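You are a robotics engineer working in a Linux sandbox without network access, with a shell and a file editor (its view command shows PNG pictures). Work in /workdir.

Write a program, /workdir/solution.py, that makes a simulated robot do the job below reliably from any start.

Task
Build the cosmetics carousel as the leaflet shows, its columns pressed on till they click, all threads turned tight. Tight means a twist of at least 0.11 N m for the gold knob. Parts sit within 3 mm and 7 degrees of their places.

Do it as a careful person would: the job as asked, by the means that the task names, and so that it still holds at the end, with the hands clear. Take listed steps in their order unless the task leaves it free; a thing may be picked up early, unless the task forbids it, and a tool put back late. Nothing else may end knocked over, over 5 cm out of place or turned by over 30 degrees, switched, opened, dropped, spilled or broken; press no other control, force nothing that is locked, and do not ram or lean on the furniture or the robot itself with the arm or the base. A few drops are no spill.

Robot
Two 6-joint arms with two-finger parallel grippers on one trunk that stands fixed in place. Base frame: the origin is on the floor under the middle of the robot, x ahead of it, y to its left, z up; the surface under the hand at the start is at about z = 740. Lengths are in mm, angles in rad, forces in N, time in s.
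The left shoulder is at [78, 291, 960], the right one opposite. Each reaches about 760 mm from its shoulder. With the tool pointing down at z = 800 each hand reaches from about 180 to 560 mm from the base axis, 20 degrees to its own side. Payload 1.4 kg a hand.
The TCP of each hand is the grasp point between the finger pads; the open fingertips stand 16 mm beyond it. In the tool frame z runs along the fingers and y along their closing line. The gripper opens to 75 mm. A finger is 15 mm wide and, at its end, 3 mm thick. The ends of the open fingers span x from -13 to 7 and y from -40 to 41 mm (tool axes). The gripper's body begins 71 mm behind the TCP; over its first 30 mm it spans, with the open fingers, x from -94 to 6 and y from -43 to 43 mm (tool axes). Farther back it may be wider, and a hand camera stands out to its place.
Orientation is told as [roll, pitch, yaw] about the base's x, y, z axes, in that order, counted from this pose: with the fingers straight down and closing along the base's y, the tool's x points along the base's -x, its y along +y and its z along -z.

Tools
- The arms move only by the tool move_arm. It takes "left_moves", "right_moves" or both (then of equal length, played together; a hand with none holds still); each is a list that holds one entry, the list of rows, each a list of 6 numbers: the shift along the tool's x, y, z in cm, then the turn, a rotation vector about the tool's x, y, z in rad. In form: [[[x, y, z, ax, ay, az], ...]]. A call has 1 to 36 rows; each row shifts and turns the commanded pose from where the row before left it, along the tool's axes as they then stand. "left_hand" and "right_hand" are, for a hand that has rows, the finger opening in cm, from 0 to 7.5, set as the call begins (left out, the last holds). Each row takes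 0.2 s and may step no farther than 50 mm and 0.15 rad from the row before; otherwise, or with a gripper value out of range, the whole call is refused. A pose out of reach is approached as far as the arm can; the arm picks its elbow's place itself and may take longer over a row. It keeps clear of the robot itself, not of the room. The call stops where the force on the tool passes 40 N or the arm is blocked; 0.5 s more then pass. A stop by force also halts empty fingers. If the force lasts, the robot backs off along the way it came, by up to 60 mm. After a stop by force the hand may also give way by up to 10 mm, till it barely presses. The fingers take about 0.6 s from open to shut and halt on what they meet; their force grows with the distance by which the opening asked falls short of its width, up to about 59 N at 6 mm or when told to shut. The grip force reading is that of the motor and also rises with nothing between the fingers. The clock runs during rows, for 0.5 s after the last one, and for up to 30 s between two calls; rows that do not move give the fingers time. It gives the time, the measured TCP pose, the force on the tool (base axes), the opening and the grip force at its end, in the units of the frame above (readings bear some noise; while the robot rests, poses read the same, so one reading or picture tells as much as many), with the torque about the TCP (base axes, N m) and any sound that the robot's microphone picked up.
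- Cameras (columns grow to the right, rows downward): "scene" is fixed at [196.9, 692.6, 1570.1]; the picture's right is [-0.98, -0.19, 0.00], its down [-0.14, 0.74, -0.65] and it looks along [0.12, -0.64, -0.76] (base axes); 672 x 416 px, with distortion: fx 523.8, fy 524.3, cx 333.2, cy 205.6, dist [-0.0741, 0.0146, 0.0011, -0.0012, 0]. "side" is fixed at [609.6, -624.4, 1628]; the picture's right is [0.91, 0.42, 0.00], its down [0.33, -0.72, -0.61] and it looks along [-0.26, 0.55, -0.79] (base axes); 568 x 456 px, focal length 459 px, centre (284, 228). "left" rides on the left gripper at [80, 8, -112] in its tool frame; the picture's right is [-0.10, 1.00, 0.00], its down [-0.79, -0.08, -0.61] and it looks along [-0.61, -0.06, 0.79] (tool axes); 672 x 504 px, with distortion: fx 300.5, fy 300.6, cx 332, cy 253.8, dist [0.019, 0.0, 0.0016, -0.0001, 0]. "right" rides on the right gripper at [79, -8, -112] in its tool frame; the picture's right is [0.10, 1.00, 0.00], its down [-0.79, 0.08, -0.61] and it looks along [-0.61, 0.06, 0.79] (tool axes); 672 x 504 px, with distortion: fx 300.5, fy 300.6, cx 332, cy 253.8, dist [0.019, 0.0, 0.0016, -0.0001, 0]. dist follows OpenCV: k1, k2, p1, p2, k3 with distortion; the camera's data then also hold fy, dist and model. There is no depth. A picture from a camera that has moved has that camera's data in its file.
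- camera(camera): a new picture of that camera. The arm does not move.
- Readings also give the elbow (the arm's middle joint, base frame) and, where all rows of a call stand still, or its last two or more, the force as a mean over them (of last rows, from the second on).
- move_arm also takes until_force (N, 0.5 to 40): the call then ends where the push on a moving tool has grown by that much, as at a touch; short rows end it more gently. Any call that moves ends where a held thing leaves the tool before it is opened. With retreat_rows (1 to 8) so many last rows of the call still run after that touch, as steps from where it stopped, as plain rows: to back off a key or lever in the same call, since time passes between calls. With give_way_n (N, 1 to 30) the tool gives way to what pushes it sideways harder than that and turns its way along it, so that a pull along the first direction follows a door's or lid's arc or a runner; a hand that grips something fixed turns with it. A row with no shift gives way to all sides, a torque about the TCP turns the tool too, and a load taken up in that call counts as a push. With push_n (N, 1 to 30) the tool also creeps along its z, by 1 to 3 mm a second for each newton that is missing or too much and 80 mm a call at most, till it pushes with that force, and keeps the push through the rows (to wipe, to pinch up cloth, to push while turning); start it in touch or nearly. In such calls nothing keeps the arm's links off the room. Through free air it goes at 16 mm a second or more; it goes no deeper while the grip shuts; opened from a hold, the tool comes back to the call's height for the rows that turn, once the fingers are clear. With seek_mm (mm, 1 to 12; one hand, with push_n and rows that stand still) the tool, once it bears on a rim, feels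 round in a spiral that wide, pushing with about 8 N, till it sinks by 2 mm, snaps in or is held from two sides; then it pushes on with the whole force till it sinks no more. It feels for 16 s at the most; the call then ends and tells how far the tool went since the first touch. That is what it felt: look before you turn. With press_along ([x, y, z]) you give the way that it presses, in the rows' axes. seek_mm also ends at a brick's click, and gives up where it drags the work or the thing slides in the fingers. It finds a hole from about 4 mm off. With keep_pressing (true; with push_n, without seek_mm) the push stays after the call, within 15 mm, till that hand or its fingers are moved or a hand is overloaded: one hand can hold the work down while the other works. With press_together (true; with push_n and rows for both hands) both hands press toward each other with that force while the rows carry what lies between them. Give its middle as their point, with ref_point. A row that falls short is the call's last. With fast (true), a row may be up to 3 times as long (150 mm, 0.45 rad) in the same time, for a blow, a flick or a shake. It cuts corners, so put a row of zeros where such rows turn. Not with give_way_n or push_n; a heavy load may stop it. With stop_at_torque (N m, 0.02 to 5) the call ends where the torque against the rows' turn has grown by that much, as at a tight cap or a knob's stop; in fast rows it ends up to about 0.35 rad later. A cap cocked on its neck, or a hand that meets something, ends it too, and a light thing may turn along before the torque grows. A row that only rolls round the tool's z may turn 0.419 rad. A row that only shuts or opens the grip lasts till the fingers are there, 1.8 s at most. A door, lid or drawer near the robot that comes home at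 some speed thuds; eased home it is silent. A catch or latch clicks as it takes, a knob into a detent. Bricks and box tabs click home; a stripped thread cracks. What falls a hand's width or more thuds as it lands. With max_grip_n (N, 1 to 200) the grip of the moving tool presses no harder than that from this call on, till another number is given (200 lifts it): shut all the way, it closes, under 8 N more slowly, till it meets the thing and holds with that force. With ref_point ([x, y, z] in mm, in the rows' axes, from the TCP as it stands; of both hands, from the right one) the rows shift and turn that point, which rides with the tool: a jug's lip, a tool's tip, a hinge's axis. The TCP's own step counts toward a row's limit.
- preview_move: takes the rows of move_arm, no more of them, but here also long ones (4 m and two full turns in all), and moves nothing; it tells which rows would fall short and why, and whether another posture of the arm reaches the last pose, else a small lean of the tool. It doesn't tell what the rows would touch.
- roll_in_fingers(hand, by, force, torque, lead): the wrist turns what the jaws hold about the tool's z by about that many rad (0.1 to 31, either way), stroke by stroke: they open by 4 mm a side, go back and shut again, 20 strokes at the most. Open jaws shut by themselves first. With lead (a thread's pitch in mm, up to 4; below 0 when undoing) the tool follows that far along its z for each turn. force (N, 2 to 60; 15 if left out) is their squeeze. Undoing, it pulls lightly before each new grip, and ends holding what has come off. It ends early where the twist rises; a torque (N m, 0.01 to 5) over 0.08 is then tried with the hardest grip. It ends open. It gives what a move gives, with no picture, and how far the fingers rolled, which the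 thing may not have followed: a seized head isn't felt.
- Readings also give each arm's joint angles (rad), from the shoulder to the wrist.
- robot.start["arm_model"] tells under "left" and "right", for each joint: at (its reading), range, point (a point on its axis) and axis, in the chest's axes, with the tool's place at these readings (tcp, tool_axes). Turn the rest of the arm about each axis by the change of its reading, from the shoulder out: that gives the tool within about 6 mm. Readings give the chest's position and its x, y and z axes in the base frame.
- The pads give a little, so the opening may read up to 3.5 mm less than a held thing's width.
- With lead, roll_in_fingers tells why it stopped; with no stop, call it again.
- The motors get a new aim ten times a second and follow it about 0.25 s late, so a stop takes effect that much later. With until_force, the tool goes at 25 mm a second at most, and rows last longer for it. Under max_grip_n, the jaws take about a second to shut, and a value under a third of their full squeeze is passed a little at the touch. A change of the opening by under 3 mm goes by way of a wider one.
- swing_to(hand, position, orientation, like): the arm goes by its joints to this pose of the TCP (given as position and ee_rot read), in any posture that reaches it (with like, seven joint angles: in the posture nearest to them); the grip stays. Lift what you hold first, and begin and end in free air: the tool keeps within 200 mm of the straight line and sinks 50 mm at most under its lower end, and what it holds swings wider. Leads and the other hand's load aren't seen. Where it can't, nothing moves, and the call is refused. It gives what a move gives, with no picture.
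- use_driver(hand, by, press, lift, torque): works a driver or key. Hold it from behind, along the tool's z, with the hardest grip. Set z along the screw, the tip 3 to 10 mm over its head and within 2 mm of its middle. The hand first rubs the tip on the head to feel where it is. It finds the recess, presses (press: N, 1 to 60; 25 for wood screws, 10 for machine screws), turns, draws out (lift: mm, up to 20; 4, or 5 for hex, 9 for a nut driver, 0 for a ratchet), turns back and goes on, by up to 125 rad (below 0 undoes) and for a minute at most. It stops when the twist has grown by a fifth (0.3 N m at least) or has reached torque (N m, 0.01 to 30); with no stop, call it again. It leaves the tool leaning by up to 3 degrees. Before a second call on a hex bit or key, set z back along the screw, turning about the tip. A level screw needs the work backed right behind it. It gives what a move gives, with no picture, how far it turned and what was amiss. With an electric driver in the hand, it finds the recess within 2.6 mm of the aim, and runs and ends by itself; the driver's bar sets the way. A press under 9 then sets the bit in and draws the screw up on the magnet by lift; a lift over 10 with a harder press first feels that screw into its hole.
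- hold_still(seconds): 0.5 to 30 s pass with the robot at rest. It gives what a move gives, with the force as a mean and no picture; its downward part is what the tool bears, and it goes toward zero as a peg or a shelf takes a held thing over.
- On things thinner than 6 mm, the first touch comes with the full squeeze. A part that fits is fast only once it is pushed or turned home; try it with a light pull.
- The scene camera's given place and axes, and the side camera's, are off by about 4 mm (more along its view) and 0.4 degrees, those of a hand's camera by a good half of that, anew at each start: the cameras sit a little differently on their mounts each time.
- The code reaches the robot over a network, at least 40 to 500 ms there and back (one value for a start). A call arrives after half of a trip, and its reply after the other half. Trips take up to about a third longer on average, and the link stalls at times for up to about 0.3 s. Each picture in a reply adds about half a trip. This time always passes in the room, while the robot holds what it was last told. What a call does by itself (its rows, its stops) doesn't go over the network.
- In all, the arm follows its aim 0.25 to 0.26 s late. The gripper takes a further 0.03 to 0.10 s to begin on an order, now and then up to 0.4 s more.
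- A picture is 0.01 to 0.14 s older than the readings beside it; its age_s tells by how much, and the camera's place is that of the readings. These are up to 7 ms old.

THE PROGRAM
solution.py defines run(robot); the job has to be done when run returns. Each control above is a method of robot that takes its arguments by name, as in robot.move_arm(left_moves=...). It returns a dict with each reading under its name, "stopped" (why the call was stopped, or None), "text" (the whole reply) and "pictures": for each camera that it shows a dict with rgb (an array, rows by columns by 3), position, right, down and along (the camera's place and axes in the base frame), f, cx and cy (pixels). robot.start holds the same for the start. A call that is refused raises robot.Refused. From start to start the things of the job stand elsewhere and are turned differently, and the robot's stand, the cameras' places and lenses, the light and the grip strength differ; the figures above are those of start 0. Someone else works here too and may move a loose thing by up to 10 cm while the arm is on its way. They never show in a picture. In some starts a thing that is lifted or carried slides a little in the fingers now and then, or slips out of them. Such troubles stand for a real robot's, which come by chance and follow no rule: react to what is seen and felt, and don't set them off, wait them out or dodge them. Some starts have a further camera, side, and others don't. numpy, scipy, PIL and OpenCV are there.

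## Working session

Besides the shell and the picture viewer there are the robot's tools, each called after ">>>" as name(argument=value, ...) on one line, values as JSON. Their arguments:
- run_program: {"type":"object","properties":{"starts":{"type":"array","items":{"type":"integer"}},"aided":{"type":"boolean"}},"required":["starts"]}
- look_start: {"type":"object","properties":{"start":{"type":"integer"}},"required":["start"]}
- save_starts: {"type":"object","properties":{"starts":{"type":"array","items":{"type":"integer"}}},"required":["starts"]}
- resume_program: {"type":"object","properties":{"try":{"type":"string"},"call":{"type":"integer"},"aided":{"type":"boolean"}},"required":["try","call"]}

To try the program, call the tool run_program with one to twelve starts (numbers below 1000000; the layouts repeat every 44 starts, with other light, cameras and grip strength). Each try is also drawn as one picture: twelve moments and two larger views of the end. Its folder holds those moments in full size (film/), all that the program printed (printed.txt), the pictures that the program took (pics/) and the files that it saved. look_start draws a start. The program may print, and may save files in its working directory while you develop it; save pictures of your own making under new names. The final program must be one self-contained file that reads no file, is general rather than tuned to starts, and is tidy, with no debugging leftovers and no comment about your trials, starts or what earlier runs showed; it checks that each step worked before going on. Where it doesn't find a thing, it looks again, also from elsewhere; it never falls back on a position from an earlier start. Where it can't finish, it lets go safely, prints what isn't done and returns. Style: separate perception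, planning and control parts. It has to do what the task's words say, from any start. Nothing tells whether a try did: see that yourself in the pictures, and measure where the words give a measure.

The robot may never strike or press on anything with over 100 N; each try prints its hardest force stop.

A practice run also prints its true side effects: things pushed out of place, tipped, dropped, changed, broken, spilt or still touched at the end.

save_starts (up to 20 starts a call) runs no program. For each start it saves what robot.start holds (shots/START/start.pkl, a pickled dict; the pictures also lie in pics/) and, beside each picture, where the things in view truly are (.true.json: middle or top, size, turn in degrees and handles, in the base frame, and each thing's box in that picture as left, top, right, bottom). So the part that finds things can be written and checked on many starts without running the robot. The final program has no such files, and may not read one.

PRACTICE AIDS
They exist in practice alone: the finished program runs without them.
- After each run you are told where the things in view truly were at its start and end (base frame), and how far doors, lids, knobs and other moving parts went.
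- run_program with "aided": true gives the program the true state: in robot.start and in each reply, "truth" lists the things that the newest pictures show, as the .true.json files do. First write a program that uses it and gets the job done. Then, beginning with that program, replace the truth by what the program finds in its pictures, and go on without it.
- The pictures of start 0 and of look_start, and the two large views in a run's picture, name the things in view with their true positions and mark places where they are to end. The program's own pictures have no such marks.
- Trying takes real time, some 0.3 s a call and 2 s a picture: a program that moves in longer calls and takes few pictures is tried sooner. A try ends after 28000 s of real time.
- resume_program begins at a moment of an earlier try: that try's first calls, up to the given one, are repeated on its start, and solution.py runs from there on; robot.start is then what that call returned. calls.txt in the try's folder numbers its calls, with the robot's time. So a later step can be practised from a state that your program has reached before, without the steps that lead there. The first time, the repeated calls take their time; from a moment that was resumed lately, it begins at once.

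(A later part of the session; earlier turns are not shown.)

```bash
cd /workdir; cat dev/src/c_parts.py; cat dev/hooks.py dev/ed.py
```

```text
# ======================================================================================
# The parts' model
# ======================================================================================

TABLE_TOP = 740.0
MAT_TOP = TABLE_TOP + 8


class Shape:
    """A rigid body as samples of its edges, for seeing it, and as solids, for keeping clear of it.

    An edge sample holds its point, its direction, the normals of the two faces that meet there,
    its weight, and whether the first face is always the brighter side.
    """

    def __init__(self, colour=None):
        self.colour = colour
        self.edges = np.zeros((0, 14))
        self.boxes, self.tubes = [], []

    def line(self, start, end, face, other_face, count, weight=1.0, bright=False, copies=1):
        """Adds a straight edge, and copies of it spread evenly round the z axis."""
        start, end = np.array(start, float), np.array(end, float)
        points = start + np.outer((np.arange(count) + 1) / (count + 1), end - start)
        vectors = unit(np.array([end - start, face, other_face], float))
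        for pose in turn(Z, np.arange(copies) * 2 * np.pi / copies):
            rest = np.r_[placed(pose, vectors).ravel(), weight / count, bright]
            self.edges = np.r_[self.edges, np.c_[placed(pose, points), np.tile(rest, (count, 1))]]
        return self

    def turned(self, profile, sides, weight=1.0, bright=False):
        """Adds the edges of a square or round body. Its profile of (radius, height) points runs
        with the material on the left."""
        points = np.insert(np.array(profile, float), 1, 0, axis=1)
        faces = unit(np.cross([0, 1, 0], np.diff(points, axis=0)))
        to_corner = np.outer(points[:, 0] * np.tan(np.pi / sides), [0, 1, 0])
        count, share = (5, 1.0) if sides == 4 else (1, 6 / sides)
        for i in range(1, len(faces)):
            if np.cross(faces[i], faces[i - 1])[1] > 0:
                upper, lower = sorted(faces[i - 1:i + 1], key=lambda face: -face[2])
                self.line(points[i] - to_corner[i], points[i] + to_corner[i], upper, lower, count,
                          weight * share * (1 if upper[2] > 0.1 else 0.5),
                          bright and upper[2] > 0.9, sides)
        corners = points + to_corner
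        for i, face in enumerate(faces):
            height = points[i + 1, 2] - points[i, 2]
            if height > 7:
                beside = placed(turn(Z, 2 * np.pi / sides), [face])[0]
                self.line(corners[i], corners[i + 1], face, beside, int(2 + height / 7),
                          weight * min(1.5, height / 20), copies=sides)
        return self

    def box(self, half_x, half_y, low, high, at=(0, 0)):
        self.boxes.append(np.array([[*at, (low + high) / 2], [half_x, half_y, (high - low) / 2]]))
        return self

    def tube(self, inner, outer, low, high):
        self.tubes.append((inner, outer, low, high))
        return self

    def join(self, other, pose):
        """Adds another shape that stands square to this one; if it is round, on the same axis."""
        vectors = other.edges[:, 3:12].reshape(-1, 3) @ pose[:3, :3].T
        edges = np.c_[placed(pose, other.edges[:, :3]), vectors.reshape(-1, 9), other.edges[:, 12:]]
        self.edges = np.r_[self.edges, edges]
        self.boxes += [np.array([placed(pose, [centre])[0], np.abs(pose[:3, :3]) @ half])
                       for centre, half in other.boxes]
        self.tubes += [(inner, outer, low + pose[2, 3], high + pose[2, 3])
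                       for inner, outer, low, high in other.tubes]
        return self

    def hulls(self, inset=0.0):
        """The corner points of each solid."""
        signs = np.transpose(grid([-1, 1], [-1, 1], [-1, 1]))
        hulls = [centre + signs * np.maximum(half - inset, 0) for centre, half in self.boxes]
        for _, outer, low, high in self.tubes:
            angle, z = grid(np.arange(12) * np.pi / 6, [low + inset, high - inset])
            hulls.append(np.c_[(outer - inset) * np.cos(angle), (outer - inset) * np.sin(angle), z])
        return hulls

    def done(self):
        self.corners = np.vstack(self.hulls())
        self.centre = (self.corners.min(axis=0) + self.corners.max(axis=0)) / 2
        self.size = norm(self.corners - self.centre).max()
        self.inside = np.vstack([hull.mean(axis=0) + scale * (hull - hull.mean(axis=0))
                                 for hull in self.hulls(1.5) for scale in (1, 0.6)])
        return self

    def distance(self, points):
        """How far points lie from the body; negative inside it."""
        beyond = [np.abs(points - centre) - half for centre, half in self.boxes]
        radius, z = norm(points[..., :2]), points[..., 2]
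        for inner, outer, low, high in self.tubes:
            beyond.append(np.stack([np.maximum(radius - outer, (inner or -outer) - radius),
                                    np.maximum(z - high, low - z)], axis=-1))
        return np.min([norm(np.maximum(b, 0)) + np.minimum(b.max(axis=-1), 0) for b in beyond], axis=0)

    def hides(self, eye, points, skin=0.4):
        """Which of the points the body hides from the eye."""
        ray = eye - points
        ray[np.abs(ray) < 1e-9] = 1e-9
        hidden = np.zeros(len(points), bool)
        for centre, half in self.boxes:
            a, b = (centre - half + skin - points) / ray, (centre + half - skin - points) / ray
            hidden |= (np.maximum(np.minimum(a, b).max(axis=1), 0)
                       < np.minimum(np.maximum(a, b).min(axis=1), 1))
        nearest = -np.sum(points[:, :2] * ray[:, :2], axis=1) / np.sum(ray[:, :2] ** 2, axis=1)
        for inner, outer, low, high in self.tubes:
            a, b = (low + skin - points[:, 2]) / ray[:, 2], (high - skin - points[:, 2]) / ray[:, 2]
            enter, leave = np.maximum(np.minimum(a, b), 0), np.minimum(np.maximum(a, b), 1)
            first, last, least = (norm(points[:, :2] + t[:, None] * ray[:, :2])
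                                  for t in (enter, leave, np.clip(nearest, enter, leave)))
            hidden |= (enter < leave) & (least < outer - skin) & (np.maximum(first, last) > inner + skin)
        return hidden


def foot_shape():
    shape = Shape("grey").turned([(0, 0), (71.85, 0), (71.85, 10.1), (70.15, 11.8), (0, 11.8)], 64)
    shape.turned([(7.9, 16), (7.9, 34.2), (6.1, 36), (0, 36)], 20, weight=0.5)
    return shape.tube(0, 70.2, 0, 11.8).tube(0, 30, 11.8, 16).tube(0, 6.9, 16, 35).done()


def ring_shape():
    shape = Shape("black").turned([(9.3, 0), (29, 0), (29, 7.5), (28.5, 8), (9.3, 8)], 48)
    shape.turned([(29, 8), (9.4, 8), (9.4, 0)], 20, weight=0.4)
    return shape.tube(9.8, 28.5, 0, 8).done()


def add_peg(shape, low):
    shape.turned([(7, low), (7, low + 12), (5, low + 14), (0, low + 14)], 4,
                 weight=0.3 if shape.colour == "white" else 0.7)
    return shape.box(6.6, 6.6, low, low + 12.6)


def tray_shape(radius, grooves):
    inner = radius - 2.85
    shape = Shape("white").turned([(radius, 0.7), (radius, 14.9), (inner, 14.9), (inner, 3)], 64, bright=True)
    shape.turned([(0, 0.7), (radius - 0.2, 0.7), (radius - 0.2, 2)], 64, weight=0.4)
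    shape.tube(0, radius - 0.2, 0, 3).tube(inner, radius - 0.2, 0, 14.9)
    shape.turned([(12, 14 if grooves else 3), (12, 18.9), (0, 18.9)], 4, bright=True).box(12, 12, 3, 19)
    if grooves:
        shape.box(inner - 1, 5.4, 3, 14.7).box(5.4, inner - 1, 3, 14.7)
        for side in (1, -1):
            for y, facing, weight in ((5.5 * side, side, 0.7), (2.6 * side, -side, 0.2)):
                shape.line([14, y, 14.7], [radius - 5, y, 14.7], UP, [0, facing, 0], 6, weight,
                           bright=True, copies=4)
    return add_peg(shape, 19).done()


def plate_shape():
    shape = Shape("pink").turned([(52.1, 0.6), (52.1, 4.45), (0, 4.45)], 56).tube(0, 52, 0, 4.4)
    shape.turned([(0, 0.6), (51.9, 0.6), (51.9, 2)], 56, weight=0.5)
    shape.turned([(12, 4.45), (12, 19), (0, 19)], 4, weight=0.5).box(12, 12, 4, 19)
    shape.turned([(2.9, 19), (2.9, 30.3), (2.2, 31), (0, 31)], 16, weight=0.4).tube(0, 2.6, 19, 30.6)
    hole = Shape().turned([(9, 4.45), (7.7, 4.45), (7.7, 0)], 10, weight=0.3)
    for pose in turn(Z, (np.arange(8) + 0.5) * np.pi / 4):
        shape.join(hole, pose @ shift([36, 0, 0]))
    return shape.done()


def column_shape(height):
    shape = Shape("bamboo").turned([(0, 0), (10.9, 0), (10.9, height), (0, height)], 4)
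    shape.turned([(7.5, 5), (7.5, 0), (10.9, 0)], 4, weight=0.6)
    return add_peg(shape.box(11, 11, 0, height), height).done()


def knob_shape():
    head = [(10.3 + 3.1 * np.cos(a), 14.4 + 3.7 * np.sin(a)) for a in np.linspace(-QUARTER, 0, 4)]
    head += [(10.3 + 3.1 * np.cos(a), 22.8 + 2.1 * np.sin(a)) for a in np.linspace(0, QUARTER, 4)]
    shape = Shape("gold").turned([(7.5, 10.7), *head, (0, 24.9)], 40)
    shape.turned([(3.5, 5), (3.5, 0), (7.5, 0), (7.5, 10.7)], 24, weight=0.8)
    return shape.tube(0, 7.5, 0, 10.7).tube(0, 12.2, 12.2, 24).done()


def divider_shape(half_length, height):
    flat, side_height = half_length - 10, height - 10
    shape = Shape("pink").box(half_length, 2, 0, height - 7).box(half_length - 7, 2, side_height, height)
    shape.line([-flat, 2, height], [flat, 2, height], UP, [0, 1, 0], 8, 1.5, copies=2)
    shape.line([-half_length, 2, 0], [half_length, 2, 0], -UP, [0, 1, 0], 8, copies=2)
    shape.line([half_length, -2, 0], [half_length, 2, 0], -UP, [1, 0, 0], 2, 0.7, copies=2)
    for y in (2, -2):
        shape.line([half_length, y, 0], [half_length, y, side_height], [1, 0, 0], [0, y, 0], 6, copies=2)
        for pose in shift([flat, y, side_height]) @ turn(Y, [0.3, 0.8, 1.3]):
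            shape.line(*placed(pose, [[-1, 0, 10], [1, 0, 10]]), pose[:3, 2], [0, y, 0], 1, 0.2, copies=2)
    return shape.done()


def rack_shape(half_width):
    shape = Shape("pink bamboo").box(half_width, 68, 0, 14.2)
    for z, face, weight in ((14.2, UP, 1.5), (0, -UP, 0.5)):
        shape.line([half_width, -68, z], [half_width, 68, z], face, [1, 0, 0], 12, weight, copies=2)
        shape.line([-half_width, 68, z], [half_width, 68, z], face, [0, 1, 0], 8, weight, copies=2)
    return shape.done()


def fingers_shape(gap):
    """The outline of the two fingers as the hand's camera sees it, in the tool's axes."""
    shape = Shape("black").box(0.1, 0.1, 0, 0.1)
    ends = np.array([[(6.21, 1.77, 9.97), (6.26, 5.79, -12.94)], [(6.49, 7.15, -17.93), (6.59, 21.94, -53.6)],
                     [(5.62, 0.5, 12.14), (5.62, 1.5, 12.14)], [(-9.05, -0.98, 8.66), (-44.8, 0.81, -33.8)],
                     [(0.93, -0.84, 12.3), (-7.03, -0.72, 11.71)]]) + [0, gap / 2, 0]
    for side in (1, -1):
        lower, upper, tip, back, sole = ends * [1, side, 1]
        shape.line(*lower, [1, 0, 0], [0, side, 0.6], 10, 2).line(*upper, [1, 0, 0], [0, side, 0.6], 12, 2)
        shape.line(*tip, [1, 0, 0], UP, 1)
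        if gap > 30:
            shape.line(*back, [0, -side, 0], [-0.8, 0, 0.6], 12, 2).line(*sole, [0, -side, 0], UP, 3)
    return shape.done()


def resting(yaws, tips=(0,), rolls=(0,)):
    """Turns in which a part may be found."""
    yaw, tip, roll = grid(np.radians(yaws), np.radians(tips), np.radians(rolls))
    return turn(Z, yaw) @ turn(Y, tip) @ turn(Z, roll)


def grounded(shape, turns):
    """Poses with these turns in which the shape's middle is over the origin and its lowest point at z = 0."""
    poses = turns @ shift(-shape.centre)
    return rise(-placed(poses, shape.corners)[..., 2].min(axis=1)) @ poses


@dataclass(eq=False)
class Kind:
    """What is known of a kind of part beforehand."""
    name: str
    shape: Shape
    rests: np.ndarray  # turns in which it may be found
    blob: tuple  # from above: a height at which it fills a disc, that disc's radius, a radius beyond it
    hold: tuple  # at what height the fingers take it, how wide it is there, and its weight
    period: float = QUARTER  # the turn about its z that leaves it the same; 0 if it is round


AROUND = range(0, 360, 15)
COLUMN_RESTS = np.r_[resting(range(0, 90, 22), (0, 180)), resting(AROUND, (60, 80, 90, 100, 120))]
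DIVIDER_RESTS = np.r_[resting(range(0, 180, 15)), resting(AROUND, (45, 70, 90), (90,))]
TRAY_RESTS = resting(range(0, 90, 18))

KNOB_RESTS = np.r_[resting([0], (0, 180)), resting(AROUND[::2], (65, 90, 150))]
RACK_RESTS = resting(range(0, 180, 10))

FOOT = Kind("foot", foot_shape(), resting([0]), (12, 66, 80), (28, 16, 2), 0)
RING = Kind("glide ring", ring_shape(), resting([0]), (6, 26, 36), (10.5, 58, 0.2), 0)
LARGE_TRAY = Kind("large tray", tray_shape(90, True), TRAY_RESTS, (10, 85, 98), (31, 14, 1.1))
MEDIUM_TRAY = Kind("medium tray", tray_shape(70, True), TRAY_RESTS, (10, 65, 78), (31, 14, 0.7))
SMALL_TRAY = Kind("small tray", tray_shape(52, False), TRAY_RESTS, (10, 48, 60), (31, 14, 0.4))
PLATE = Kind("brush plate", plate_shape(), resting(range(0, 90, 15)), (4, 49, 58), (16.5, 24, 0.4))
LONG_COLUMN = Kind("long column", column_shape(65), COLUMN_RESTS, (9, 9, 45), (55, 22, 0.2))
SHORT_COLUMN = Kind("short column", column_shape(35), COLUMN_RESTS, (9, 9, 35), (30, 22, 0.1))
KNOB = Kind("gold knob", knob_shape(), KNOB_RESTS, (12, 8, 28), (19, 27, 0.2), 0)
TALL_DIVIDER = Kind("tall divider", divider_shape(36.5, 57.7), DIVIDER_RESTS, (4, 24, 55), (45, 4, 0.2), np.pi)
LOW_DIVIDER = Kind("low divider", divider_shape(26.5, 33.7), DIVIDER_RESTS, (4, 14, 40), (25, 4, 0.1), np.pi)
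TALL_RACK = Kind("rack of the tall dividers", rack_shape(42.6), RACK_RESTS, (20, 50, 95), (), np.pi)
LOW_RACK = Kind("rack of the low dividers", rack_shape(32.6), RACK_RESTS, (16, 45, 85), (), np.pi)
DIVIDERS, COLUMNS = (TALL_DIVIDER, LOW_DIVIDER), (LONG_COLUMN, SHORT_COLUMN)
ASIDE = (RING, *DIVIDERS)  # parts that the next one is not fitted to

PLATFORM = Shape().box(165, 435, 775, 860, at=(-2, 0)).done()
for mount_y in (300, -300):
    PLATFORM.box(48, 48, 860, 1000, at=(60, mount_y))



# ---- development hooks ----
import pickle, time, traceback
np.set_printoptions(precision=2, suppress=True, linewidth=190)
LOG = []
class Spy:
    def __init__(s, r): s.r = r; s.start = r.start; s.Refused = r.Refused; s.n = 0; s.clock = 0; s.truth = r.start.get('truth'); s.note('start', {}, r.start)
    def note(s, name, kw, out):
        o = {k: v for k, v in out.items() if k not in ('pictures', 'arm_model') and (k != 'text' or name != 'move_arm')}
        o['pictures'] = {c: {k: v for k, v in p.items() if k != 'rgb'} for c, p in (out.get('pictures') or {}).items()}
        s.clock = out.get('clock', s.clock); s.truth = out.get('truth') or s.truth
        LOG.append(dict(n=s.n, call=name, kw={k: v for k, v in kw.items() if 'moves' not in k}, out=o))
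    def __getattr__(s, name):
        def f(**kw):
            out = getattr(s.r, name)(**kw); s.n += 1; s.note(name, kw, out); return out
        return f
def _wrap(cls, name, after):
    old = getattr(cls, name)
    def new(self, *a, **k):
        out = old(self, *a, **k); after(self, out, *a, **k); return out
    setattr(cls, name, new)
_wrap(Arm, 'play', lambda s, o, *a, **k: LOG[-1].update(side=s.side, q=s.q.copy(), aim=s.aim.copy(), aims=np.array(a[0])))
_wrap(Arm, 'follow', lambda s, o, *a, **k: LOG[-1].update(follow=1, trim=s.friction_trim.copy(), slack=s.slack.copy()))
_wrap(Arm, 'picture', lambda s, o: LOG[-1].update(side=s.side, q=s.q.copy(), aim=s.aim.copy(), slack=s.slack.copy(), gap=s.gap))

def _ab(t): return ''.join(w[0] for w in t.kind.name.split()) + str((t.state.start - 84) // 6)
def _say(*a): _OUT.write(f'{SPY.n} {SPY.clock:.0f}s ' + ' '.join(str(x) for x in a) + '\n'); _OUT.flush()
_OUT = open('trace.txt', 'w')
_wrap(Scene, 'track', lambda s, o, v, t, *a, **k: setattr(t, '_fit', (o.support, o.shown, o.spread)))
def _state(sc):
    return dict(things=[(t.pose, t.holder, t.base and sc.things.index(t.base), t.seat, t.seen, t.misses) for t in sc.things], err={k: (l.mount, l.errors) for k, l in sc.linkages.items()},
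                mat=sc.mat and (sc.mat[0].boxes[0], sc.mat[1]), arms={k: {n: getattr(a, n) for n in ('q', 'aim', 'slack', 'gap', 'load', 'friction_trim', 'pulse_trim')} for k, a in sc.arms.items()})
BASE_ = [None]
_wrap(Job, "next_joint", lambda s, o: BASE_.__setitem__(0, o and o.base))
def _looked(s, o, side):
    LOG[-1].update(state=_state(s.scene), cov=s.scene.covariance.astype(np.float32))
    _say('  look', side[0], ' '.join(f"{_ab(t)}{'*' if t.holder else ''}{'' if t.seen else '!'}:{t._fit[0]*100:.0f}/{t._fit[1]*100:.0f}" for t in s.scene.things if t.pose is not None and (t.holder or t.misses or t is BASE_[0])))
_wrap(Hands, 'look', _looked)
_KNOWN = ('stops so far', 'left_', 'right_', 'left joints allow', 'right joints allow', 'clock', 'stopped', 'text', 'pictures', 'truth', 'chest', 'arm_model')
def _read(s, o, r):
    s.force = np.array(r[s.side + '_ft_force']); s.torque = np.array(r[s.side + '_wrist_torque'])
    x = {k: v for k, v in r.items() if not k.startswith(_KNOWN)}
    if x or r.get('stopped'): _say('  REPLY', x, r.get('stopped'))
_wrap(Arm, 'read', _read)
_wrap(Planner, 'last_turns', lambda s, o, *a: _say('  turns', (o[[1, 3, 4, 5]] * 1e3).round(1)))
_wrap(Hands, 'short_of', lambda s, o, t, *a: _say('  short', round(o, 1), s.arms[t.holder].force))
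_wrap(Arm, 'press', lambda s, o, q, f: _say('  press', round(norm(f)), s.force))
_wrap(Arm, 'grip', lambda s, o, *a, **k: _say('  grip', a, s.gap))
_wrap(Belief, 'spin', lambda s, o, t, a: _say('SPIN', round(a * 57)))
_wrap(Arm, 'stroke', lambda s, o, *a: _say('TOR', round(o * 100), round(s.torque[2] * 100)))
_wrap(Hands, 'turn_knob', lambda s, o, side, k, *a: _say('KNOB', k.seen, origin(inverse(k.base.pose) @ k.pose) - [0, 0, KNOB_SEAT]))
_clasp = Hands.clasp
def _cl(s, t, o, *a):
    _say('TRANSFER', _ab(t), origin(t.pose).round(), o.side[0], o.width, 'tilt', round(np.degrees(np.pi - lean_of(t.pose @ o.grip))), f'skew{o.skew}' * bool(o.skew), 'via' * (o.stopover is not None)); return _clasp(s, t, o, *a)
Hands.clasp = _cl
_wrap(Trouble, '__init__', lambda s, o, *a: _say('TROUBLE', *a))
_wrap(Scene, 'search', lambda s, o, ts, v: len(ts) == 1 and _say('SEARCH', _ab(ts[0]), None if ts[0].lost else (origin(ts[0].pose).round(), round(lean_of(ts[0].pose), 1))))
def _ck(tag):
    pickle.dump(dict(_state(JOB.scene), cov=JOB.scene.covariance), open(f'ck{SPY.n}.pkl', 'wb')); _say('CHECKPOINT', tag)
def _pushed(s, o, side, t):
    _say('OK', twist_between(np.eye(4), inverse(t.base.pose @ t.seat) @ t.pose) * [1, 1, 1, 57, 57, 57]); _ck(_ab(t))
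_wrap(Hands, 'check_seat', _pushed)
_wrap(Hands, 'survey', lambda s, o: _ck('survey lost: ' + ' '.join(_ab(t) for t in s.scene.things if t.lost)))
_wrap(Job, '__init__', lambda s, o, r: globals().update(JOB=s))
_run = run
def run(robot):
    global SPY
    t0 = time.time(); SPY = Spy(robot)
    try: _run(SPY)
    except Exception: traceback.print_exc()
    pickle.dump(LOG, open('log.pkl', 'wb')); print('real', round(time.time() - t0), 'cpu', round(time.process_time()), 'sim', round(SPY.clock))
def sub(f,a,b,n=1):
    p='/workdir/dev/src/'+f if '/' not in f else f
    s=open(p).read()
    assert s.count(a)>=1,(f,a[:60],'missing')
    assert n==0 or s.count(a)==n,(f,a[:60],s.count(a))
    open(p,'w').write(s.replace(a,b))
def cut(f,a,b,new):
    p='/workdir/dev/src/'+f if '/' not in f else f
    s=open(p).read();i=s.index(a);j=s.index(b,i+1) if b else len(s)
    open(p,'w').write(s[:i]+new+s[j:])
P,C,PL,CT,J,A='d_perception.py','c_parts.py','e_planning.py','f_control.py','g_job.py','b_arm.py'
```

```bash
cd /workdir; sed -n 1,330p dev/src/d_perception.py
```

```text
# ======================================================================================
# Perception
# ======================================================================================

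# Colours as log(red / green) and log(blue / green) with their spreads, and the range of the
# brightness as a log ratio to the mat's.
COLOURS = {
    "green": (-0.19, -0.12, 0.08, 0.07, -1.5, 1.0),
    "pink": (0.44, 0.02, 0.2, 0.12, -1.2, 2.0),
    "bamboo": (0.2, -0.45, 0.14, 0.19, -1.0, 2.0),
    "gold": (0.14, -0.72, 0.22, 0.36, -1.5, 2.5),
    "white": (0.03, -0.065, 0.08, 0.05, 0.15, 2.5),
    "grey": (-0.01, 0.005, 0.07, 0.06, -0.35, 0.4),
    "black": (-0.01, -0.02, 0.08, 0.07, -3.0, -0.1),
}
WARM = ("pink", "bamboo", "pink bamboo", "gold")
FAINT = ("grey", "black", "gold")  # colours whose outlines are hard to place
FINGER_HULLS = (
    [(6, -1, 12.5), (6, 2, 11), (-7, -1, 12), (-7, 2, 11), (6.4, -1, -16), (6.4, 6.5, -16), (-30, 0, -16)],
    [(6.4, -1, -16), (6.4, 6.5, -16), (-30, 0, -16), (6.6, 22, -54), (7, 0, -66), (7, 24, -66), (-70, 0, -66)])
HAND_ROW = 362  # the gripper's body fills the hand camera's picture from this row down
CELL = 3.0
FLOOR = np.stack(np.meshgrid(np.arange(120, 840, CELL), np.arange(-690, 570, CELL), 0.0, indexing="ij"), -1)[:, :, 0]


def camera_pose(picture):
    pose = shift(picture["position"])
    axes = np.transpose([picture["right"], picture["down"], picture["along"]])
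    pose[:3, :3] = Rotation.from_matrix(axes).as_matrix()
    return pose


def sample(image, pixels, interpolation=cv2.INTER_LINEAR):
    """The image's values at an array of pixels; zero outside it."""
    flat = pixels.reshape(-1, pixels.shape[-2], 2).astype(np.float32)
    return cv2.remap(image, flat, None, interpolation).reshape(pixels.shape[:-1] + image.shape[2:])


class View:
    """A hand camera's picture, and the posture in which it was taken."""

    def __init__(self, picture, arm, linkage):
        self.side, self.q, self.slack = arm.side, arm.q, arm.slack
        self.focal = np.array([picture["f"], picture.get("fy", picture["f"])])
        self.centre = np.array([picture["cx"], picture["cy"]])
        self.distortion = picture.get("dist", np.zeros(5))
        self.rgb = cv2.GaussianBlur(picture["rgb"].astype(np.float32), (0, 0), 0.7)
        self.locate(linkage)
        self.open = np.ones(self.rgb.shape[:2], np.float32)
        self.open[HAND_ROW:] = 0
        tool = linkage.tool(self.q, self.slack)
        for side, hull in itertools.product((1, -1), FINGER_HULLS):
            self.cover(self.open, placed(tool, (np.array(hull) + [0, arm.gap / 2, 0]) * [1, side, 1]))
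        self.open = cv2.erode(self.open, np.ones((9, 9)), borderValue=0)
        self.balance_colours()

    def locate(self, linkage):
        self.pose = linkage.camera(self.q, self.slack)
        self.eye = origin(self.pose)

    def balance_colours(self):
        """Takes the grey gripper as the measure of the colour cast, the mat as that of the light."""
        grey = self.rgb[HAND_ROW + 30:HAND_ROW + 110, 230:440].mean(axis=(0, 1))
        red, green, blue = cv2.split(cv2.log(cv2.GaussianBlur(self.rgb, (0, 0), 0.7) * (grey.mean() / grey) + 3))
        self.tints = np.dstack([red - green, blue - green, (red + green + blue) / 3])
        mat = (red - green < -0.12) & (blue - green < -0.05)
        self.tints[..., 2] -= np.median(self.tints[mat, 2]) if mat.sum() > 2000 else np.log(60)

    def colour(self, names, pixels):
        """How much each of the pixels looks like any of the named colours, from 0 to 1."""
        redness, blueness, brightness = np.moveaxis(sample(self.tints, pixels), -1, 0)
        misses = [((redness - red) / red_spread) ** 2 + ((blueness - blue) / blue_spread) ** 2
                  + ((brightness - np.clip(brightness, dark, light)) / 0.15) ** 2
                  for red, blue, red_spread, blue_spread, dark, light in map(COLOURS.get, names.split())]
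        return 1 / (1 + (np.min(misses, axis=0) / 1.6) ** 3)

    def project(self, points):
        local = (points - self.eye) @ self.pose[:3, :3]
        depth = np.maximum(local[..., 2], 1.0)
        x, y = np.clip(local[..., 0] / depth, -4, 4), np.clip(local[..., 1] / depth, -4, 4)
        k1, k2, p1, p2 = self.distortion[:4]
        r = x * x + y * y
        swell = 1 + k1 * r + k2 * r * r
        return np.stack([x * swell + 2 * p1 * x * y + p2 * (r + 2 * x * x),
                         y * swell + 2 * p2 * x * y + p1 * (r + 2 * y * y)], axis=-1) * self.focal + self.centre

    def cover(self, mask, points):
        cv2.fillConvexPoly(mask, cv2.convexHull(np.round(self.project(points)).astype(np.int32)), 0)

    def shows(self, points, bodies):
        """Which points lie in the open part of the picture with none of the bodies before them."""
        shown = sample(self.open, self.project(points)) > 0.99
        middle = points.mean(axis=0)
        ray, spread = self.eye - middle, norm(points - middle).max()
        for shape, pose in bodies:
            away = placed(pose, [shape.centre])[0] - middle
            aside = norm(away - np.clip(away @ ray / (ray @ ray), 0, 1) * ray)
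            if shown.any() and aside < shape.size + spread:
                local = placed(inverse(pose), np.r_[[self.eye], points[shown]])
                shown[shown] = ~shape.hides(local[0], local[1:])
        return shown

    def tinted(self, shape, pose, bodies):
        """Whether the picture has a body's colour where it should show that body."""
        points = placed(pose, shape.inside)
        shown = self.shows(points, bodies)
        return self.colour(shape.colour, self.project(points)) @ shown >= 0.2 * shown.sum()

    def visible_edges(self, shape, pose, bodies):
        """The edge samples that this view shows, and their share of all that face it."""
        edges = shape.edges
        eye = placed(inverse(pose), [self.eye])[0]
        toward = unit(eye - edges[:, :3])
        first, second = np.sum(toward * edges[:, 6:9], axis=1), np.sum(toward * edges[:, 9:12], axis=1)
        crease = (np.minimum(first, second) > 0) & (np.sum(edges[:, 6:9] * edges[:, 9:12], axis=1) < 0.5)
        end_on = np.abs(np.sum(toward * edges[:, 3:6], axis=1)) > 0.97
        sliver = (np.maximum(first, second) < 0.12) & (np.minimum(first, second) < -0.7)
        edges = edges[((first * second < 0) | crease) & ~end_on & ~sliver]
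        edges = edges[~shape.hides(eye, edges[:, :3])]
        shown = edges[self.shows(placed(pose, edges[:, :3]), bodies)] if len(edges) else edges
        return shown, shown[:, 12].sum() / (edges[:, 12].sum() + 1e-9)

    def edge_profiles(self, edges, pose, offsets, colour):
        """How strong an edge the picture shows at each offset across each sample, and by how many
        pixels a twist of the body moves the sample across itself."""
        points, rotation = placed(pose, edges[:, :3]), pose[:3, :3]
        pixels = self.project(points)
        slopes = (self.project(points + 0.01 * np.eye(3)[:, None]) - pixels) / 0.01
        along = unit(np.einsum("ni,inp->np", edges[:, 3:6] @ rotation.T, slopes))
        across = along[:, ::-1] * [1, -1]
        gain = np.einsum("np,inp->ni", across, slopes)
        outward = np.where(np.sum(gain * (edges[:, 9:12] @ rotation.T), axis=1) < 0, -1, 1)[:, None]
        across, gain = across * outward, gain * outward
        stations = np.r_[offsets[0] - 0.5, offsets, offsets[-1] + 0.5]
        line = pixels[:, None] + stations[:, None] * across[:, None]
        values = sum(sample(self.rgb, line + step * along[:, None], cv2.INTER_CUBIC) for step in (-1, 0, 1))
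        values = np.maximum(values / 3, 0)
        red, green, blue = np.moveaxis(values[:, 2:] - values[:, :-2], -1, 0)
        light = (red + green + blue) / 3
        strength = np.sqrt(light ** 2 + 1.5 * (red - green) ** 2 + 0.7 * (blue - green) ** 2)
        strength *= np.where(edges[:, 13:] * light > 0, 0.2, 1)
        strength /= cv2.blur(values.mean(axis=2), (21, 1))[:, 1:-1] + 20
        if colour == "gold":
            yellow = np.log((values[..., 0] + values[..., 1]) / 2 + 12) - np.log(values[..., 2] + 12)
            strength = 0.5 * np.abs(yellow[:, 2:] - yellow[:, :-2]) + 0.1 * strength
        return strength * sample(self.open, line[:, 1:-1]), np.c_[gain, np.cross(points - origin(pose), gain)]


class Fit:
    """Fits a shape's edges to one or more views, from a guess of its pose and that guess's covariance.

    Afterwards, pose is the best pose, support the share of the visible edges that were found there,
    and shown the share of the edges that are visible. The pictures alone say that rows times the
    twist from the guess equals values, with noise of size one.
    """

    def __init__(self, shape, guess, covariance, views, bodies):
        self.shape, self.guess, self.views, self.bodies = shape, guess, views, bodies
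        self.covariance = covariance + np.diag(np.repeat([1e-4, 1e-8], 3))
        self.twist, self.pose, self.support, self.spread = np.zeros(6), guess, 0.0, 0.0
        if self.choose_edges():
            self.search()
            if self.choose_edges():
                for reach in (3.0, 2.0, 1.5):
                    self.refine(reach)

    def choose_edges(self):
        seen = [(view, *view.visible_edges(self.shape, self.pose, self.bodies)) for view in self.views]
        self.seen = [(view, edges) for view, edges, _ in seen if len(edges) >= 10]
        self.shown = max(share for _, _, share in seen)
        self.weights = np.concatenate([edges[:, 12] for _, edges in self.seen] or [[]])
        return bool(self.seen)

    def profiles(self, reach):
        offsets = np.arange(-reach, reach + 0.1, 0.5)
        strengths, gains = zip(*(view.edge_profiles(edges, self.pose, offsets, self.shape.colour)
                                 for view, edges in self.seen))
        return offsets, np.vstack(strengths), np.vstack(gains)

    def search(self):
        """Tries random twists, ever nearer to the best so far, against blurred edge profiles."""
        root = np.linalg.cholesky(self.covariance)
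        spread = self.spread = np.percentile(norm(self.profiles(0.5)[2] @ root), 85)
        if spread < 0.9:
            return
        offsets, strength, gain = self.profiles(min(45, np.ceil(3 * spread + 2)))
        strength = np.tanh(strength / 0.07).astype(np.float32)
        strength[:, [0, -1]] = 0
        random, best, scale = np.random.default_rng(0), np.zeros((1, 6)), 1.1
        while scale * spread > 0.5:
            blurred = cv2.GaussianBlur(strength, (0, 1), max(0.5, 0.5 * scale * spread))
            tries = np.r_[best, best[random.integers(len(best), size=500)] + scale * random.normal(size=(500, 6))]
            columns = np.clip(np.rint(2 * (tries @ (gain @ root).T - offsets[0])), 0, len(offsets) - 1).astype(int)
            score = blurred[np.arange(len(gain)), columns] @ self.weights / self.weights.sum()
            best, scale = tries[np.argsort(0.002 * norm(tries) ** 2 - score)[:12]], 0.6 * scale
        self.twist = root @ best[0]
        self.pose = twisted(self.guess, self.twist)

    def refine(self, reach):
        """Moves the pose to the edges that lie within reach pixels, giving outliers little say."""
        offsets, strength, gain = self.profiles(reach + 0.5)
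        inner = strength[:, 1:-1]
        peaks = inner * (inner >= strength[:, :-2]) * (inner > strength[:, 2:])
        best = np.argmax(peaks * np.exp(-0.85 * (offsets[1:-1] / reach) ** 2), axis=1)
        before, peak, after = (strength[np.arange(len(best)), best + i] for i in range(3))
        found = np.clip((peak - 0.012) / 0.03, 0, 1) * (peaks.max(axis=1) > 0)
        between = np.clip(0.25 * (before - after) / np.minimum(before - 2 * peak + after, -1e-9), -0.5, 0.5)
        target = offsets[best + 1] + between + gain @ self.twist
        noise = np.hypot(0.22, 0.1 * norm(gain[:, :3]))
        prior = np.linalg.inv(self.covariance)
        for _ in range(5):
            miss = target - gain @ self.twist
            say = np.sqrt(self.weights * found / (1 + (3 * miss / reach) ** 2)) / noise
            rows, values = gain * say[:, None], target * say
            self.twist = np.linalg.solve(rows.T @ rows + prior, rows.T @ values)
        basis, self.rows = np.linalg.qr(rows)
        self.values = basis.T @ values
        self.pose = twisted(self.guess, self.twist)
        self.support = np.average(np.sqrt(found) / (1 + (miss / (2.6 * noise)) ** 4), weights=self.weights)


def colour_share(views, colour, points, masks):
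    """How much each point has the colour in the views that show it; 0 if none does."""
    total, count = 0.0, 0.3
    for view, mask in zip(views, masks):
        pixels = view.project(points)
        shown = sample(mask, pixels)
        total, count = total + shown * view.colour(colour, pixels), count + shown
    return total / count


def find_mat(views):
    """The mat as a body, or None."""
    green = colour_share(views, "green", FLOOR + MAT_TOP * UP, [view.open for view in views])
    mask = cv2.morphologyEx((green > 0.45).astype(np.uint8), cv2.MORPH_OPEN, np.ones((4, 4)))
    if mask.sum() < 1000:
        return None
    patches = cv2.connectedComponents(cv2.dilate(mask, np.ones((9, 9))))[1] * mask
    points = FLOOR[patches == np.bincount(patches[patches > 0]).argmax()]
    yaw = wrapped(np.radians(cv2.minAreaRect(points[:, :2].astype(np.float32))[2]), QUARTER)
    points = placed(turn(Z, -yaw), points)
    low, high = points.min(axis=0), points.max(axis=0)
    return Shape().box(*(high - low)[:2] / 2 + 1, 0, MAT_TOP).done(), turn(Z, yaw) @ shift((low + high) / 2)


def blobs(kind, views, masks, mat):
    """The places on and round the mat that look most like a blob of the kind's size and colour."""
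    height, inner, outer = kind.blob
    share = colour_share(views, kind.shape.colour, FLOOR + (MAT_TOP + height) * UP, masks)
    off_mat = mat[0].distance(placed(inverse(mat[1]), FLOOR + TABLE_TOP * UP))
    steps = np.arange(-int(outer / CELL) - 3, int(outer / CELL) + 4) * CELL
    radius = np.hypot(*np.meshgrid(steps, steps))
    disc, ring = radius <= inner, (radius >= outer) & (radius < outer + 3 * CELL)
    score = cv2.filter2D(share, -1, disc / disc.sum() - 0.7 * ring / ring.sum())
    score *= np.interp(off_mat, [10, 60, 150, 200], [1, 0.35, 0.3, 0])
    least = max(0.07, 0.45 * score.max())
    for _ in range(4):
        cell = np.unravel_index(score.argmax(), score.shape)
        if score[cell] < least:
            return
        yield FLOOR[cell]
        score[norm(FLOOR - FLOOR[cell]) < max(25, 0.6 * inner)] = 0


def hub_turned(kind, pose, views, bodies):
    """The pose of a round part, turned so that its square hub lies on the strongest edges."""
    hub = Shape(kind.shape.colour).join(kind.shape, np.eye(4))
    hub.edges = hub.edges[norm(hub.edges[:, :2]) < 18]

    def strength(turned):
        total, weight = 0.0, 1e-9
        for view in views:
            edges = view.visible_edges(hub, turned, bodies)[0]
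            if len(edges):
                profiles = view.edge_profiles(edges, turned, np.array([-0.5, 0, 0.5]), hub.colour)[0]
                total += np.tanh(profiles.max(axis=1) / 0.07) @ edges[:, 12]
                weight += edges[:, 12].sum()
        return total / weight

    return max(pose @ turn(Z, np.radians(np.arange(-45, 45, 45 if kind is PLATE else 3))), key=strength)


def detect(kind, views, bodies, mat):
    """Searches the views for a part of this kind that is none of the known bodies; gives its Fit."""
    shape = kind.shape
    masks = [view.open.copy() for view in views]
    alike = WARM if shape.colour in WARM else (shape.colour,)
    for (view, mask), (other, pose) in itertools.product(zip(views, masks), bodies):
        for hull in other.hulls(-2) if other.colour in alike else ():
            view.cover(mask, placed(pose, hull))
    best, best_score = None, 0.0
    for spot in blobs(kind, views, masks, mat):
        probe = spot + (MAT_TOP + kind.blob[0]) * UP + kind.blob[1] * turn(Z, np.arange(6))[:, :3, 0]
        showing = [view for view in views if view.shows(probe, bodies).mean() > 0.6]
        showing = sorted(showing, key=lambda view: norm(view.eye - probe[0]))[:5]
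        if not showing:
            continue
        shown_masks = [masks[views.index(view)] for view in showing]
        steps = np.linspace(-1, 1, 9) * min(24, 0.6 * shape.size)
        places = spot + np.transpose(grid(steps, steps, [TABLE_TOP, MAT_TOP] if shape.size < 50 else [MAT_TOP]))
        guesses = shift(places) @ grounded(shape, kind.rests)[:, None]
        inside = shape.inside[np.random.default_rng(0).permutation(len(shape.inside))[:40]]
        share = colour_share(showing, shape.colour, placed(guesses, inside), shown_masks).mean(axis=-1)
        share -= 0.0005 * norm(places[:, :2] - spot[:2])
        likeliest = np.argsort(-share.max(axis=1))[:8 if shape.size > 50 else 14]
        for rest in {0, *likeliest}:
            if share[rest].max() < max(0.25, 0.75 * share.max()):
                continue
            guess = guesses[rest, share[rest].argmax()]
            tip = min(0.13, 4.5 / shape.size)
            spread = lever(placed(guess, [shape.centre])[0], origin(guess)) * [4, 4, 4, tip, tip, 0.13]
            fit = Fit(shape, guess, spread @ spread.T, showing, bodies)
            fit = Fit(shape, fit.pose, spread @ spread.T / 4, showing, bodies)
            points = placed(fit.pose, shape.inside)
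            coloured = colour_share(showing, shape.colour, points, shown_masks).mean()
            free = all(other.distance(placed(inverse(pose), points)).min() > -3 for other, pose in bodies)
            score = fit.support + 0.5 * coloured
            if free and fit.support > 0.5 and fit.shown > 0.6 and coloured > 0.3 and score > best_score:
                best, best_score = fit, score
        if best and best.support > 0.65:
            break
    return best


@dataclass(eq=False)
class Thing:
    """A part in the room. Its pose is in the base frame, or in the tool's axes while it is held."""
    kind: Kind
    state: slice  # its place in the scene's covariance
    pose: np.ndarray = None
```

```bash
cd /workdir; sed -n 331,640p dev/src/d_perception.py
```

```text
    holder: str = None
    base: "Thing" = None  # what it sits on
    seat: np.ndarray = None  # where it belongs on that
    seen: bool = False  # whether the newest picture showed it
    misses: int = 0  # how many pictures in a row should have shown it and did not

    @property
    def shape(self):
        return self.kind.shape

    @property
    def lost(self):
        return self.pose is None or self.misses >= 2

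    @property
    def seated(self):
        place = self.base.pose @ self.seat
        miss = twist_between(place, turned_like(self.pose, place, self.kind.period if self.base.kind.period else 0))
        return norm(miss[:3]) < 3 and norm(miss[3:]) < np.radians(7)


class Belief:
    """The arms' errors and all things' poses, with one Kalman filter over all of it."""

    def __init__(self, arms, pictures):
        self.arms, self.things = arms, []
        self.linkages, self.states, self.postures = {}, {}, {}
        count = len(ERROR_MEAN)
        for i, (side, arm) in enumerate(arms.items()):
            mount = inverse(arm.nominal.tool(arm.q)) @ camera_pose(pictures[side])
            self.linkages[side] = Linkage(side, mount, ERROR_MEAN)
            self.states[side], self.postures[side] = slice(i * count, (i + 1) * count), arm.q
        self.covariance = np.diag(np.tile(ERROR_SPREAD, 2) ** 2)

    def add(self, kind, base=None, seat=None):
        size = len(self.covariance)
        self.covariance = np.pad(self.covariance, (0, 6))
        self.things.append(Thing(kind, slice(size, size + 6), base=base, seat=seat))
        return self.things[-1]

    def drift(self, side, q):
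        """What was learnt of an arm's drift fades as the arm moves to another posture."""
        moved = np.maximum(np.abs(q - self.postures[side]) - 0.001, 0)
        if moved.any():
            keep = np.exp(-moved / 0.15 - norm(moved) / 0.8)
            drift = np.arange(len(self.covariance))[self.states[side]][DRIFT]
            self.covariance[drift] *= keep[:, None]
            self.covariance[:, drift] *= keep
            self.covariance[drift, drift] += (1 - keep ** 2) * ERROR_SPREAD[DRIFT] ** 2
            change = np.zeros(len(ERROR_MEAN))
            change[DRIFT] = (keep - 1) * self.linkages[side].errors[DRIFT]
            self.linkages[side], self.postures[side] = self.linkages[side].corrected(change), q

    def tool(self, side):
        """Where the tool truly is."""
        arm = self.arms[side]
        self.drift(side, arm.q)
        return self.linkages[side].tool(arm.q, arm.slack)

    def pose(self, thing):
        return self.tool(thing.holder) @ thing.pose if thing.holder else thing.pose

    def held(self, side):
        return next((thing for thing in self.things if thing.holder == side), None)

    def stack(self, thing):
        """The thing and all that sits on it."""
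        return [thing] + [upper for rider in self.things if rider.base is thing for upper in self.stack(rider)]

    def bodies(self, but=()):
        known = [thing for thing in self.things if thing.pose is not None and thing not in but]
        return [(thing.shape, self.pose(thing)) for thing in known] + [(PLATFORM, np.eye(4))]

    def put(self, thing, pose, spread):
        """Forgets a thing's past and takes a new pose for it and its stack. That pose is as uncertain
        as spread says, and as the thing that it sits on."""
        thing.pose, thing.misses = pose, 0
        follow = lever(origin(thing.base.pose), origin(pose)) if thing.base else np.zeros((6, 6))
        source = (thing.base or thing).state
        self.covariance[thing.state] = follow @ self.covariance[source]
        self.covariance[:, thing.state] = self.covariance[:, source] @ follow.T
        self.loosen([thing], spread)
        for rider in self.things:
            if rider.base is thing:
                self.put(rider, pose @ rider.seat, [0.6, 0.5, 0.3, 0.03, 0.01, 0.01])

    def loosen(self, things, spread):
        """Allows that the things have moved as one body, by a twist of this spread about the first
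        one's origin, or about the fingertips that hold it."""
        centre = PAD if things[0].holder else origin(things[0].pose)
        motion = np.zeros((len(self.covariance), 6))
        for thing in things:
            motion[thing.state] = lever(centre, origin(thing.pose)) * spread
        self.covariance += motion @ motion.T

    def spin(self, things, angle):
        """Takes in that the things have turned about the first one's axis."""
        centre = origin(things[0].pose)
        for thing in things:
            thing.pose = spun(thing.pose, centre, angle)
        self.loosen(things, [1, 1, 0.1, 0.003, 0.003, 0.03])

    def surprise(self, rows, values):
        return values @ np.linalg.solve(rows @ self.covariance @ rows.T + np.eye(len(rows)), values)

    def learn(self, rows, values):
        """Takes in that rows times the belief's error equals values, with noise of size one."""
        cross = self.covariance @ rows.T
        gain = cross @ np.linalg.inv(rows @ cross + np.eye(len(rows)))
        change = gain @ values
        self.covariance -= gain @ cross.T
        self.covariance = (self.covariance + self.covariance.T) / 2
        for side, state in self.states.items():
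            self.linkages[side] = self.linkages[side].corrected(change[state])
        for thing in self.things:
            if thing.pose is not None:
                thing.pose = twisted(thing.pose, change[thing.state])

    def level(self, thing):
        """Takes in that a thing stands flat on the mat or the table, if the pictures agree."""
        rows = np.zeros((3, len(self.covariance)))
        rows[:, thing.state][:, 2:5] = np.diag([1 / 0.2, 1 / 0.002, 1 / 0.002])
        tip = np.cross(thing.pose[:3, 2], UP)[:2] / 0.002
        options = [np.r_[(top - thing.pose[2, 3]) / 0.2, tip] for top in (MAT_TOP, TABLE_TOP)]
        values = min(options, key=norm) if thing.shape.size < 56 else options[0]
        if lean_of(thing.pose) < 0.2 and self.surprise(rows, values) < 16:
            self.learn(rows, values)

    def slopes(self, side, q, slack):
        """Map the belief's error to the twists of an arm's camera and of its tool."""
        self.drift(side, q)
        linkage = self.linkages[side]
        variants = [linkage] + [linkage.corrected(step) for step in 1e-5 * np.eye(len(ERROR_MEAN))]
        tools = np.array([variant.tool(q, slack) for variant in variants])
        cameras = tools @ twisted(linkage.mount, [variant.errors[MOUNT] for variant in variants])
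        slopes = np.zeros((2, 6, len(self.covariance)))
        slopes[:, :, self.states[side]] = [twist_between(p[0], p[1:]).T / 1e-5 for p in (cameras, tools)]
        return slopes


class Scene(Belief):
    """Keeps the belief up to date from the hand cameras' pictures."""

    def __init__(self, arms, pictures):
        super().__init__(arms, pictures)
        self.mat = self.camera_slopes = None
        self.tool_slopes = {}

    def view(self, side, picture):
        return View(picture, self.arms[side], self.linkages[side])

    def focus(self, view):
        """Prepares to measure in a view."""
        self.camera_slopes, self.tool_slopes[view.side] = self.slopes(view.side, view.q, view.slack)
        for side, arm in self.arms.items():
            if side != view.side and self.held(side):
                self.tool_slopes[side] = self.slopes(side, arm.q, arm.slack)[1]
        view.locate(self.linkages[view.side])

    def apparent(self, view, thing):
        """Maps the belief's error to the twist by which the thing seems off in this view."""
        at = origin(self.pose(thing))
        rows = -lever(view.eye, at) @ self.camera_slopes
        rows[:, thing.state] = np.eye(6)
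        if thing.holder:
            tool = self.tool(thing.holder)
            rows += lever(origin(tool), at) @ self.tool_slopes[thing.holder]
            rows[:, thing.state] = axes_of(tool)
        return rows

    def track(self, view, thing, guess=None, tolerance=1):
        """Measures a thing near where it is believed or guessed to be. Gives the Fit, and learns
        from it if it is good and agrees with the belief."""
        apparent, believed = self.apparent(view, thing), self.pose(thing)
        doubt = np.diag(np.repeat([0.4, 0.004], 3) ** 2)
        if guess is None:
            guess, doubt = believed, doubt + 2 * apparent @ self.covariance @ apparent.T
        bodies = self.bodies(but=[thing])
        fit = Fit(thing.shape, guess, doubt, [view], bodies)
        tolerance *= 2 if thing.shape.colour in FAINT else 1
        thing.seen = False
        least_support, least_shown = (0.5, 0.2) if fit.spread < 5 else (0.62, 0.3)
        if fit.support > least_support and fit.shown > least_shown and view.tinted(thing.shape, fit.pose, bodies):
            rows, values = fit.rows @ apparent, fit.values + fit.rows @ twist_between(believed, guess)
            thing.seen = self.surprise(rows / tolerance, values / tolerance) < 30
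            if thing.seen:
                self.learn(rows / tolerance, values / tolerance)
                view.locate(self.linkages[view.side])
        return fit

    def follow_spin(self, view):
        """Finds out whether the carousel has spun on its foot, which its round edges don't tell."""
        tray = next(thing for thing in self.things if thing.kind is LARGE_TRAY)
        if not tray.base:
            return False
        carousel, shape = self.stack(tray), self.stack_shape(tray)
        tangent = unit(np.cross(UP, shape.edges[:, :3]))
        shape.edges = shape.edges[(np.abs(np.sum(tangent * shape.edges[:, 3:6], axis=1)) < 0.99)
                                  & (np.sum(shape.edges[:, 6:9] * shape.edges[:, 9:12], axis=1) < 0.5)]
        doubt, bodies = np.diag([1, 1, 1, 0.005, 0.005, 0.06]) ** 2, self.bodies(but=carousel)
        unspun = Fit(shape, tray.pose, doubt, [view], bodies)
        if unspun.shown < 0.3 or unspun.support > 0.55:
            return False
        fits = [Fit(shape, pose, doubt, [view], bodies) for pose in tray.pose @ turn(Z, np.radians(range(-40, 41, 10)))]
        best = max(fits, key=lambda fit: fit.support)
        if best.support < max(0.55, unspun.support + 0.15):
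            return False
        self.spin(carousel, yaw_of(inverse(tray.pose) @ best.pose))
        return True

    def observe(self, view):
        """Measures all that a new view shows, allowing more leeway where a thing is not found at once."""
        self.focus(view)
        things = [thing for thing in self.things if thing.pose is not None]
        distance = {thing: norm(origin(self.pose(thing)) - view.eye) for thing in things}
        things.sort(key=lambda thing: distance[thing] / thing.shape.size)
        for thing in things:
            self.loosen([thing], np.repeat([0.06, 0.06 / thing.shape.size], 3))
        shown = {thing: self.track(view, thing).shown for thing in things}
        if self.follow_spin(view):
            shown = {thing: self.track(view, thing).shown for thing in things}
        for thing in things:
            plain = shown[thing] > (0.2 if thing.holder else 0.5) and distance[thing] < 250 + 3 * thing.shape.size
            for leeway in (0.6, 2, 5):
                if plain and not thing.seen:
                    before = self.covariance.copy()
                    tipping = leeway if thing.holder or thing.base else 0.6
                    self.loosen(self.stack(thing), [leeway, leeway, tipping, 0.02 * tipping, 0.03 * tipping, 0.03 * leeway])
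                    self.track(view, thing)
                    if not thing.seen:
                        self.covariance = before
            thing.misses = 0 if thing.seen else thing.misses + plain

    def find_fingers(self, side, picture):
        """Learns how the camera sits on the hand from where the picture shows the fingers."""
        view = self.view(side, picture)
        view.open[:HAND_ROW] = 1
        self.focus(view)
        tool = self.tool(side)
        apparent = self.tool_slopes[side] - lever(view.eye, origin(tool)) @ self.camera_slopes
        fit = Fit(fingers_shape(self.arms[side].gap), tool, 2 * apparent @ self.covariance @ apparent.T, [view], [])
        if fit.support > 0.6 and self.surprise(fit.rows @ apparent, fit.values) < 30:
            self.learn(fit.rows @ apparent, fit.values)

    def calibrate(self, views):
        """Finds the arms' larger errors from the large parts, each found anew in every view. What is
        kept serves only as a starting point: the belief is left as uncertain as before."""
        prior = self.covariance.copy()
        marks = [thing for thing in self.things if thing.kind in (FOOT, LARGE_TRAY, MEDIUM_TRAY, PLATE)]
        sightings = []
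        for view in views:
            view.locate(self.linkages[view.side])
            fits = [(thing, detect(thing.kind, [view], self.bodies(), self.mat)) for thing in marks]
            sightings.append([(thing, inverse(view.pose) @ fit.pose) for thing, fit in fits
                              if fit and fit.support > 0.66])
        for tolerance in (8, 2):
            unplaced = list(marks)
            for view, sighted in zip(views, sightings):
                for thing, relative in sighted:
                    self.focus(view)
                    pose = view.pose @ relative
                    if thing in unplaced:
                        unplaced.remove(thing)
                        flat = shift([*pose[:2, 3], MAT_TOP]) @ turn(Z, yaw_of(pose))
                        self.put(thing, flat, [50, 50, 0.3 * tolerance, 0.01, 0.01, 0.3])
                    period = thing.kind.period / (2 if thing.kind is PLATE else 1)
                    self.track(view, thing, turned_like(pose, thing.pose, period), tolerance)
            self.covariance = prior.copy()
        for thing in marks:
            thing.pose = None

    def measure(self, things, views, tolerance):
        """Measures things in earlier views, which also tells where those were taken from."""
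        for view in views:
            self.focus(view)
            for thing in things:
                self.track(view, thing, tolerance=tolerance)

    def search(self, things, views):
        """Looks for things, each with its stack, all over the views, and measures those that it finds."""
        found = []
        self.measure([thing for thing in self.things if not thing.lost and not thing.holder], views, 2)
        for thing in things:
            bodies = self.bodies(but=self.stack(thing) + [other for other in self.things if other.lost])
            fit = detect(replace(thing.kind, shape=self.stack_shape(thing)), views, bodies, self.mat)
            if fit:
                plain_hub = thing.kind in (PLATE, SMALL_TRAY)
                pose = hub_turned(thing.kind, fit.pose, fit.views, bodies) if plain_hub else fit.pose
                self.put(thing, pose, np.repeat([2, min(0.1, 2 / thing.shape.size)], 3))
                found.append(thing)
        self.measure(found, views, 1.5)
        for thing in found:
            self.level(thing)

    def stack_shape(self, thing):
        shape = Shape(thing.shape.colour).join(thing.shape, np.eye(4))
        for rider in self.things:
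            if rider.base is thing:
                shape.join(self.stack_shape(rider), rider.seat)
        return shape.done()
```

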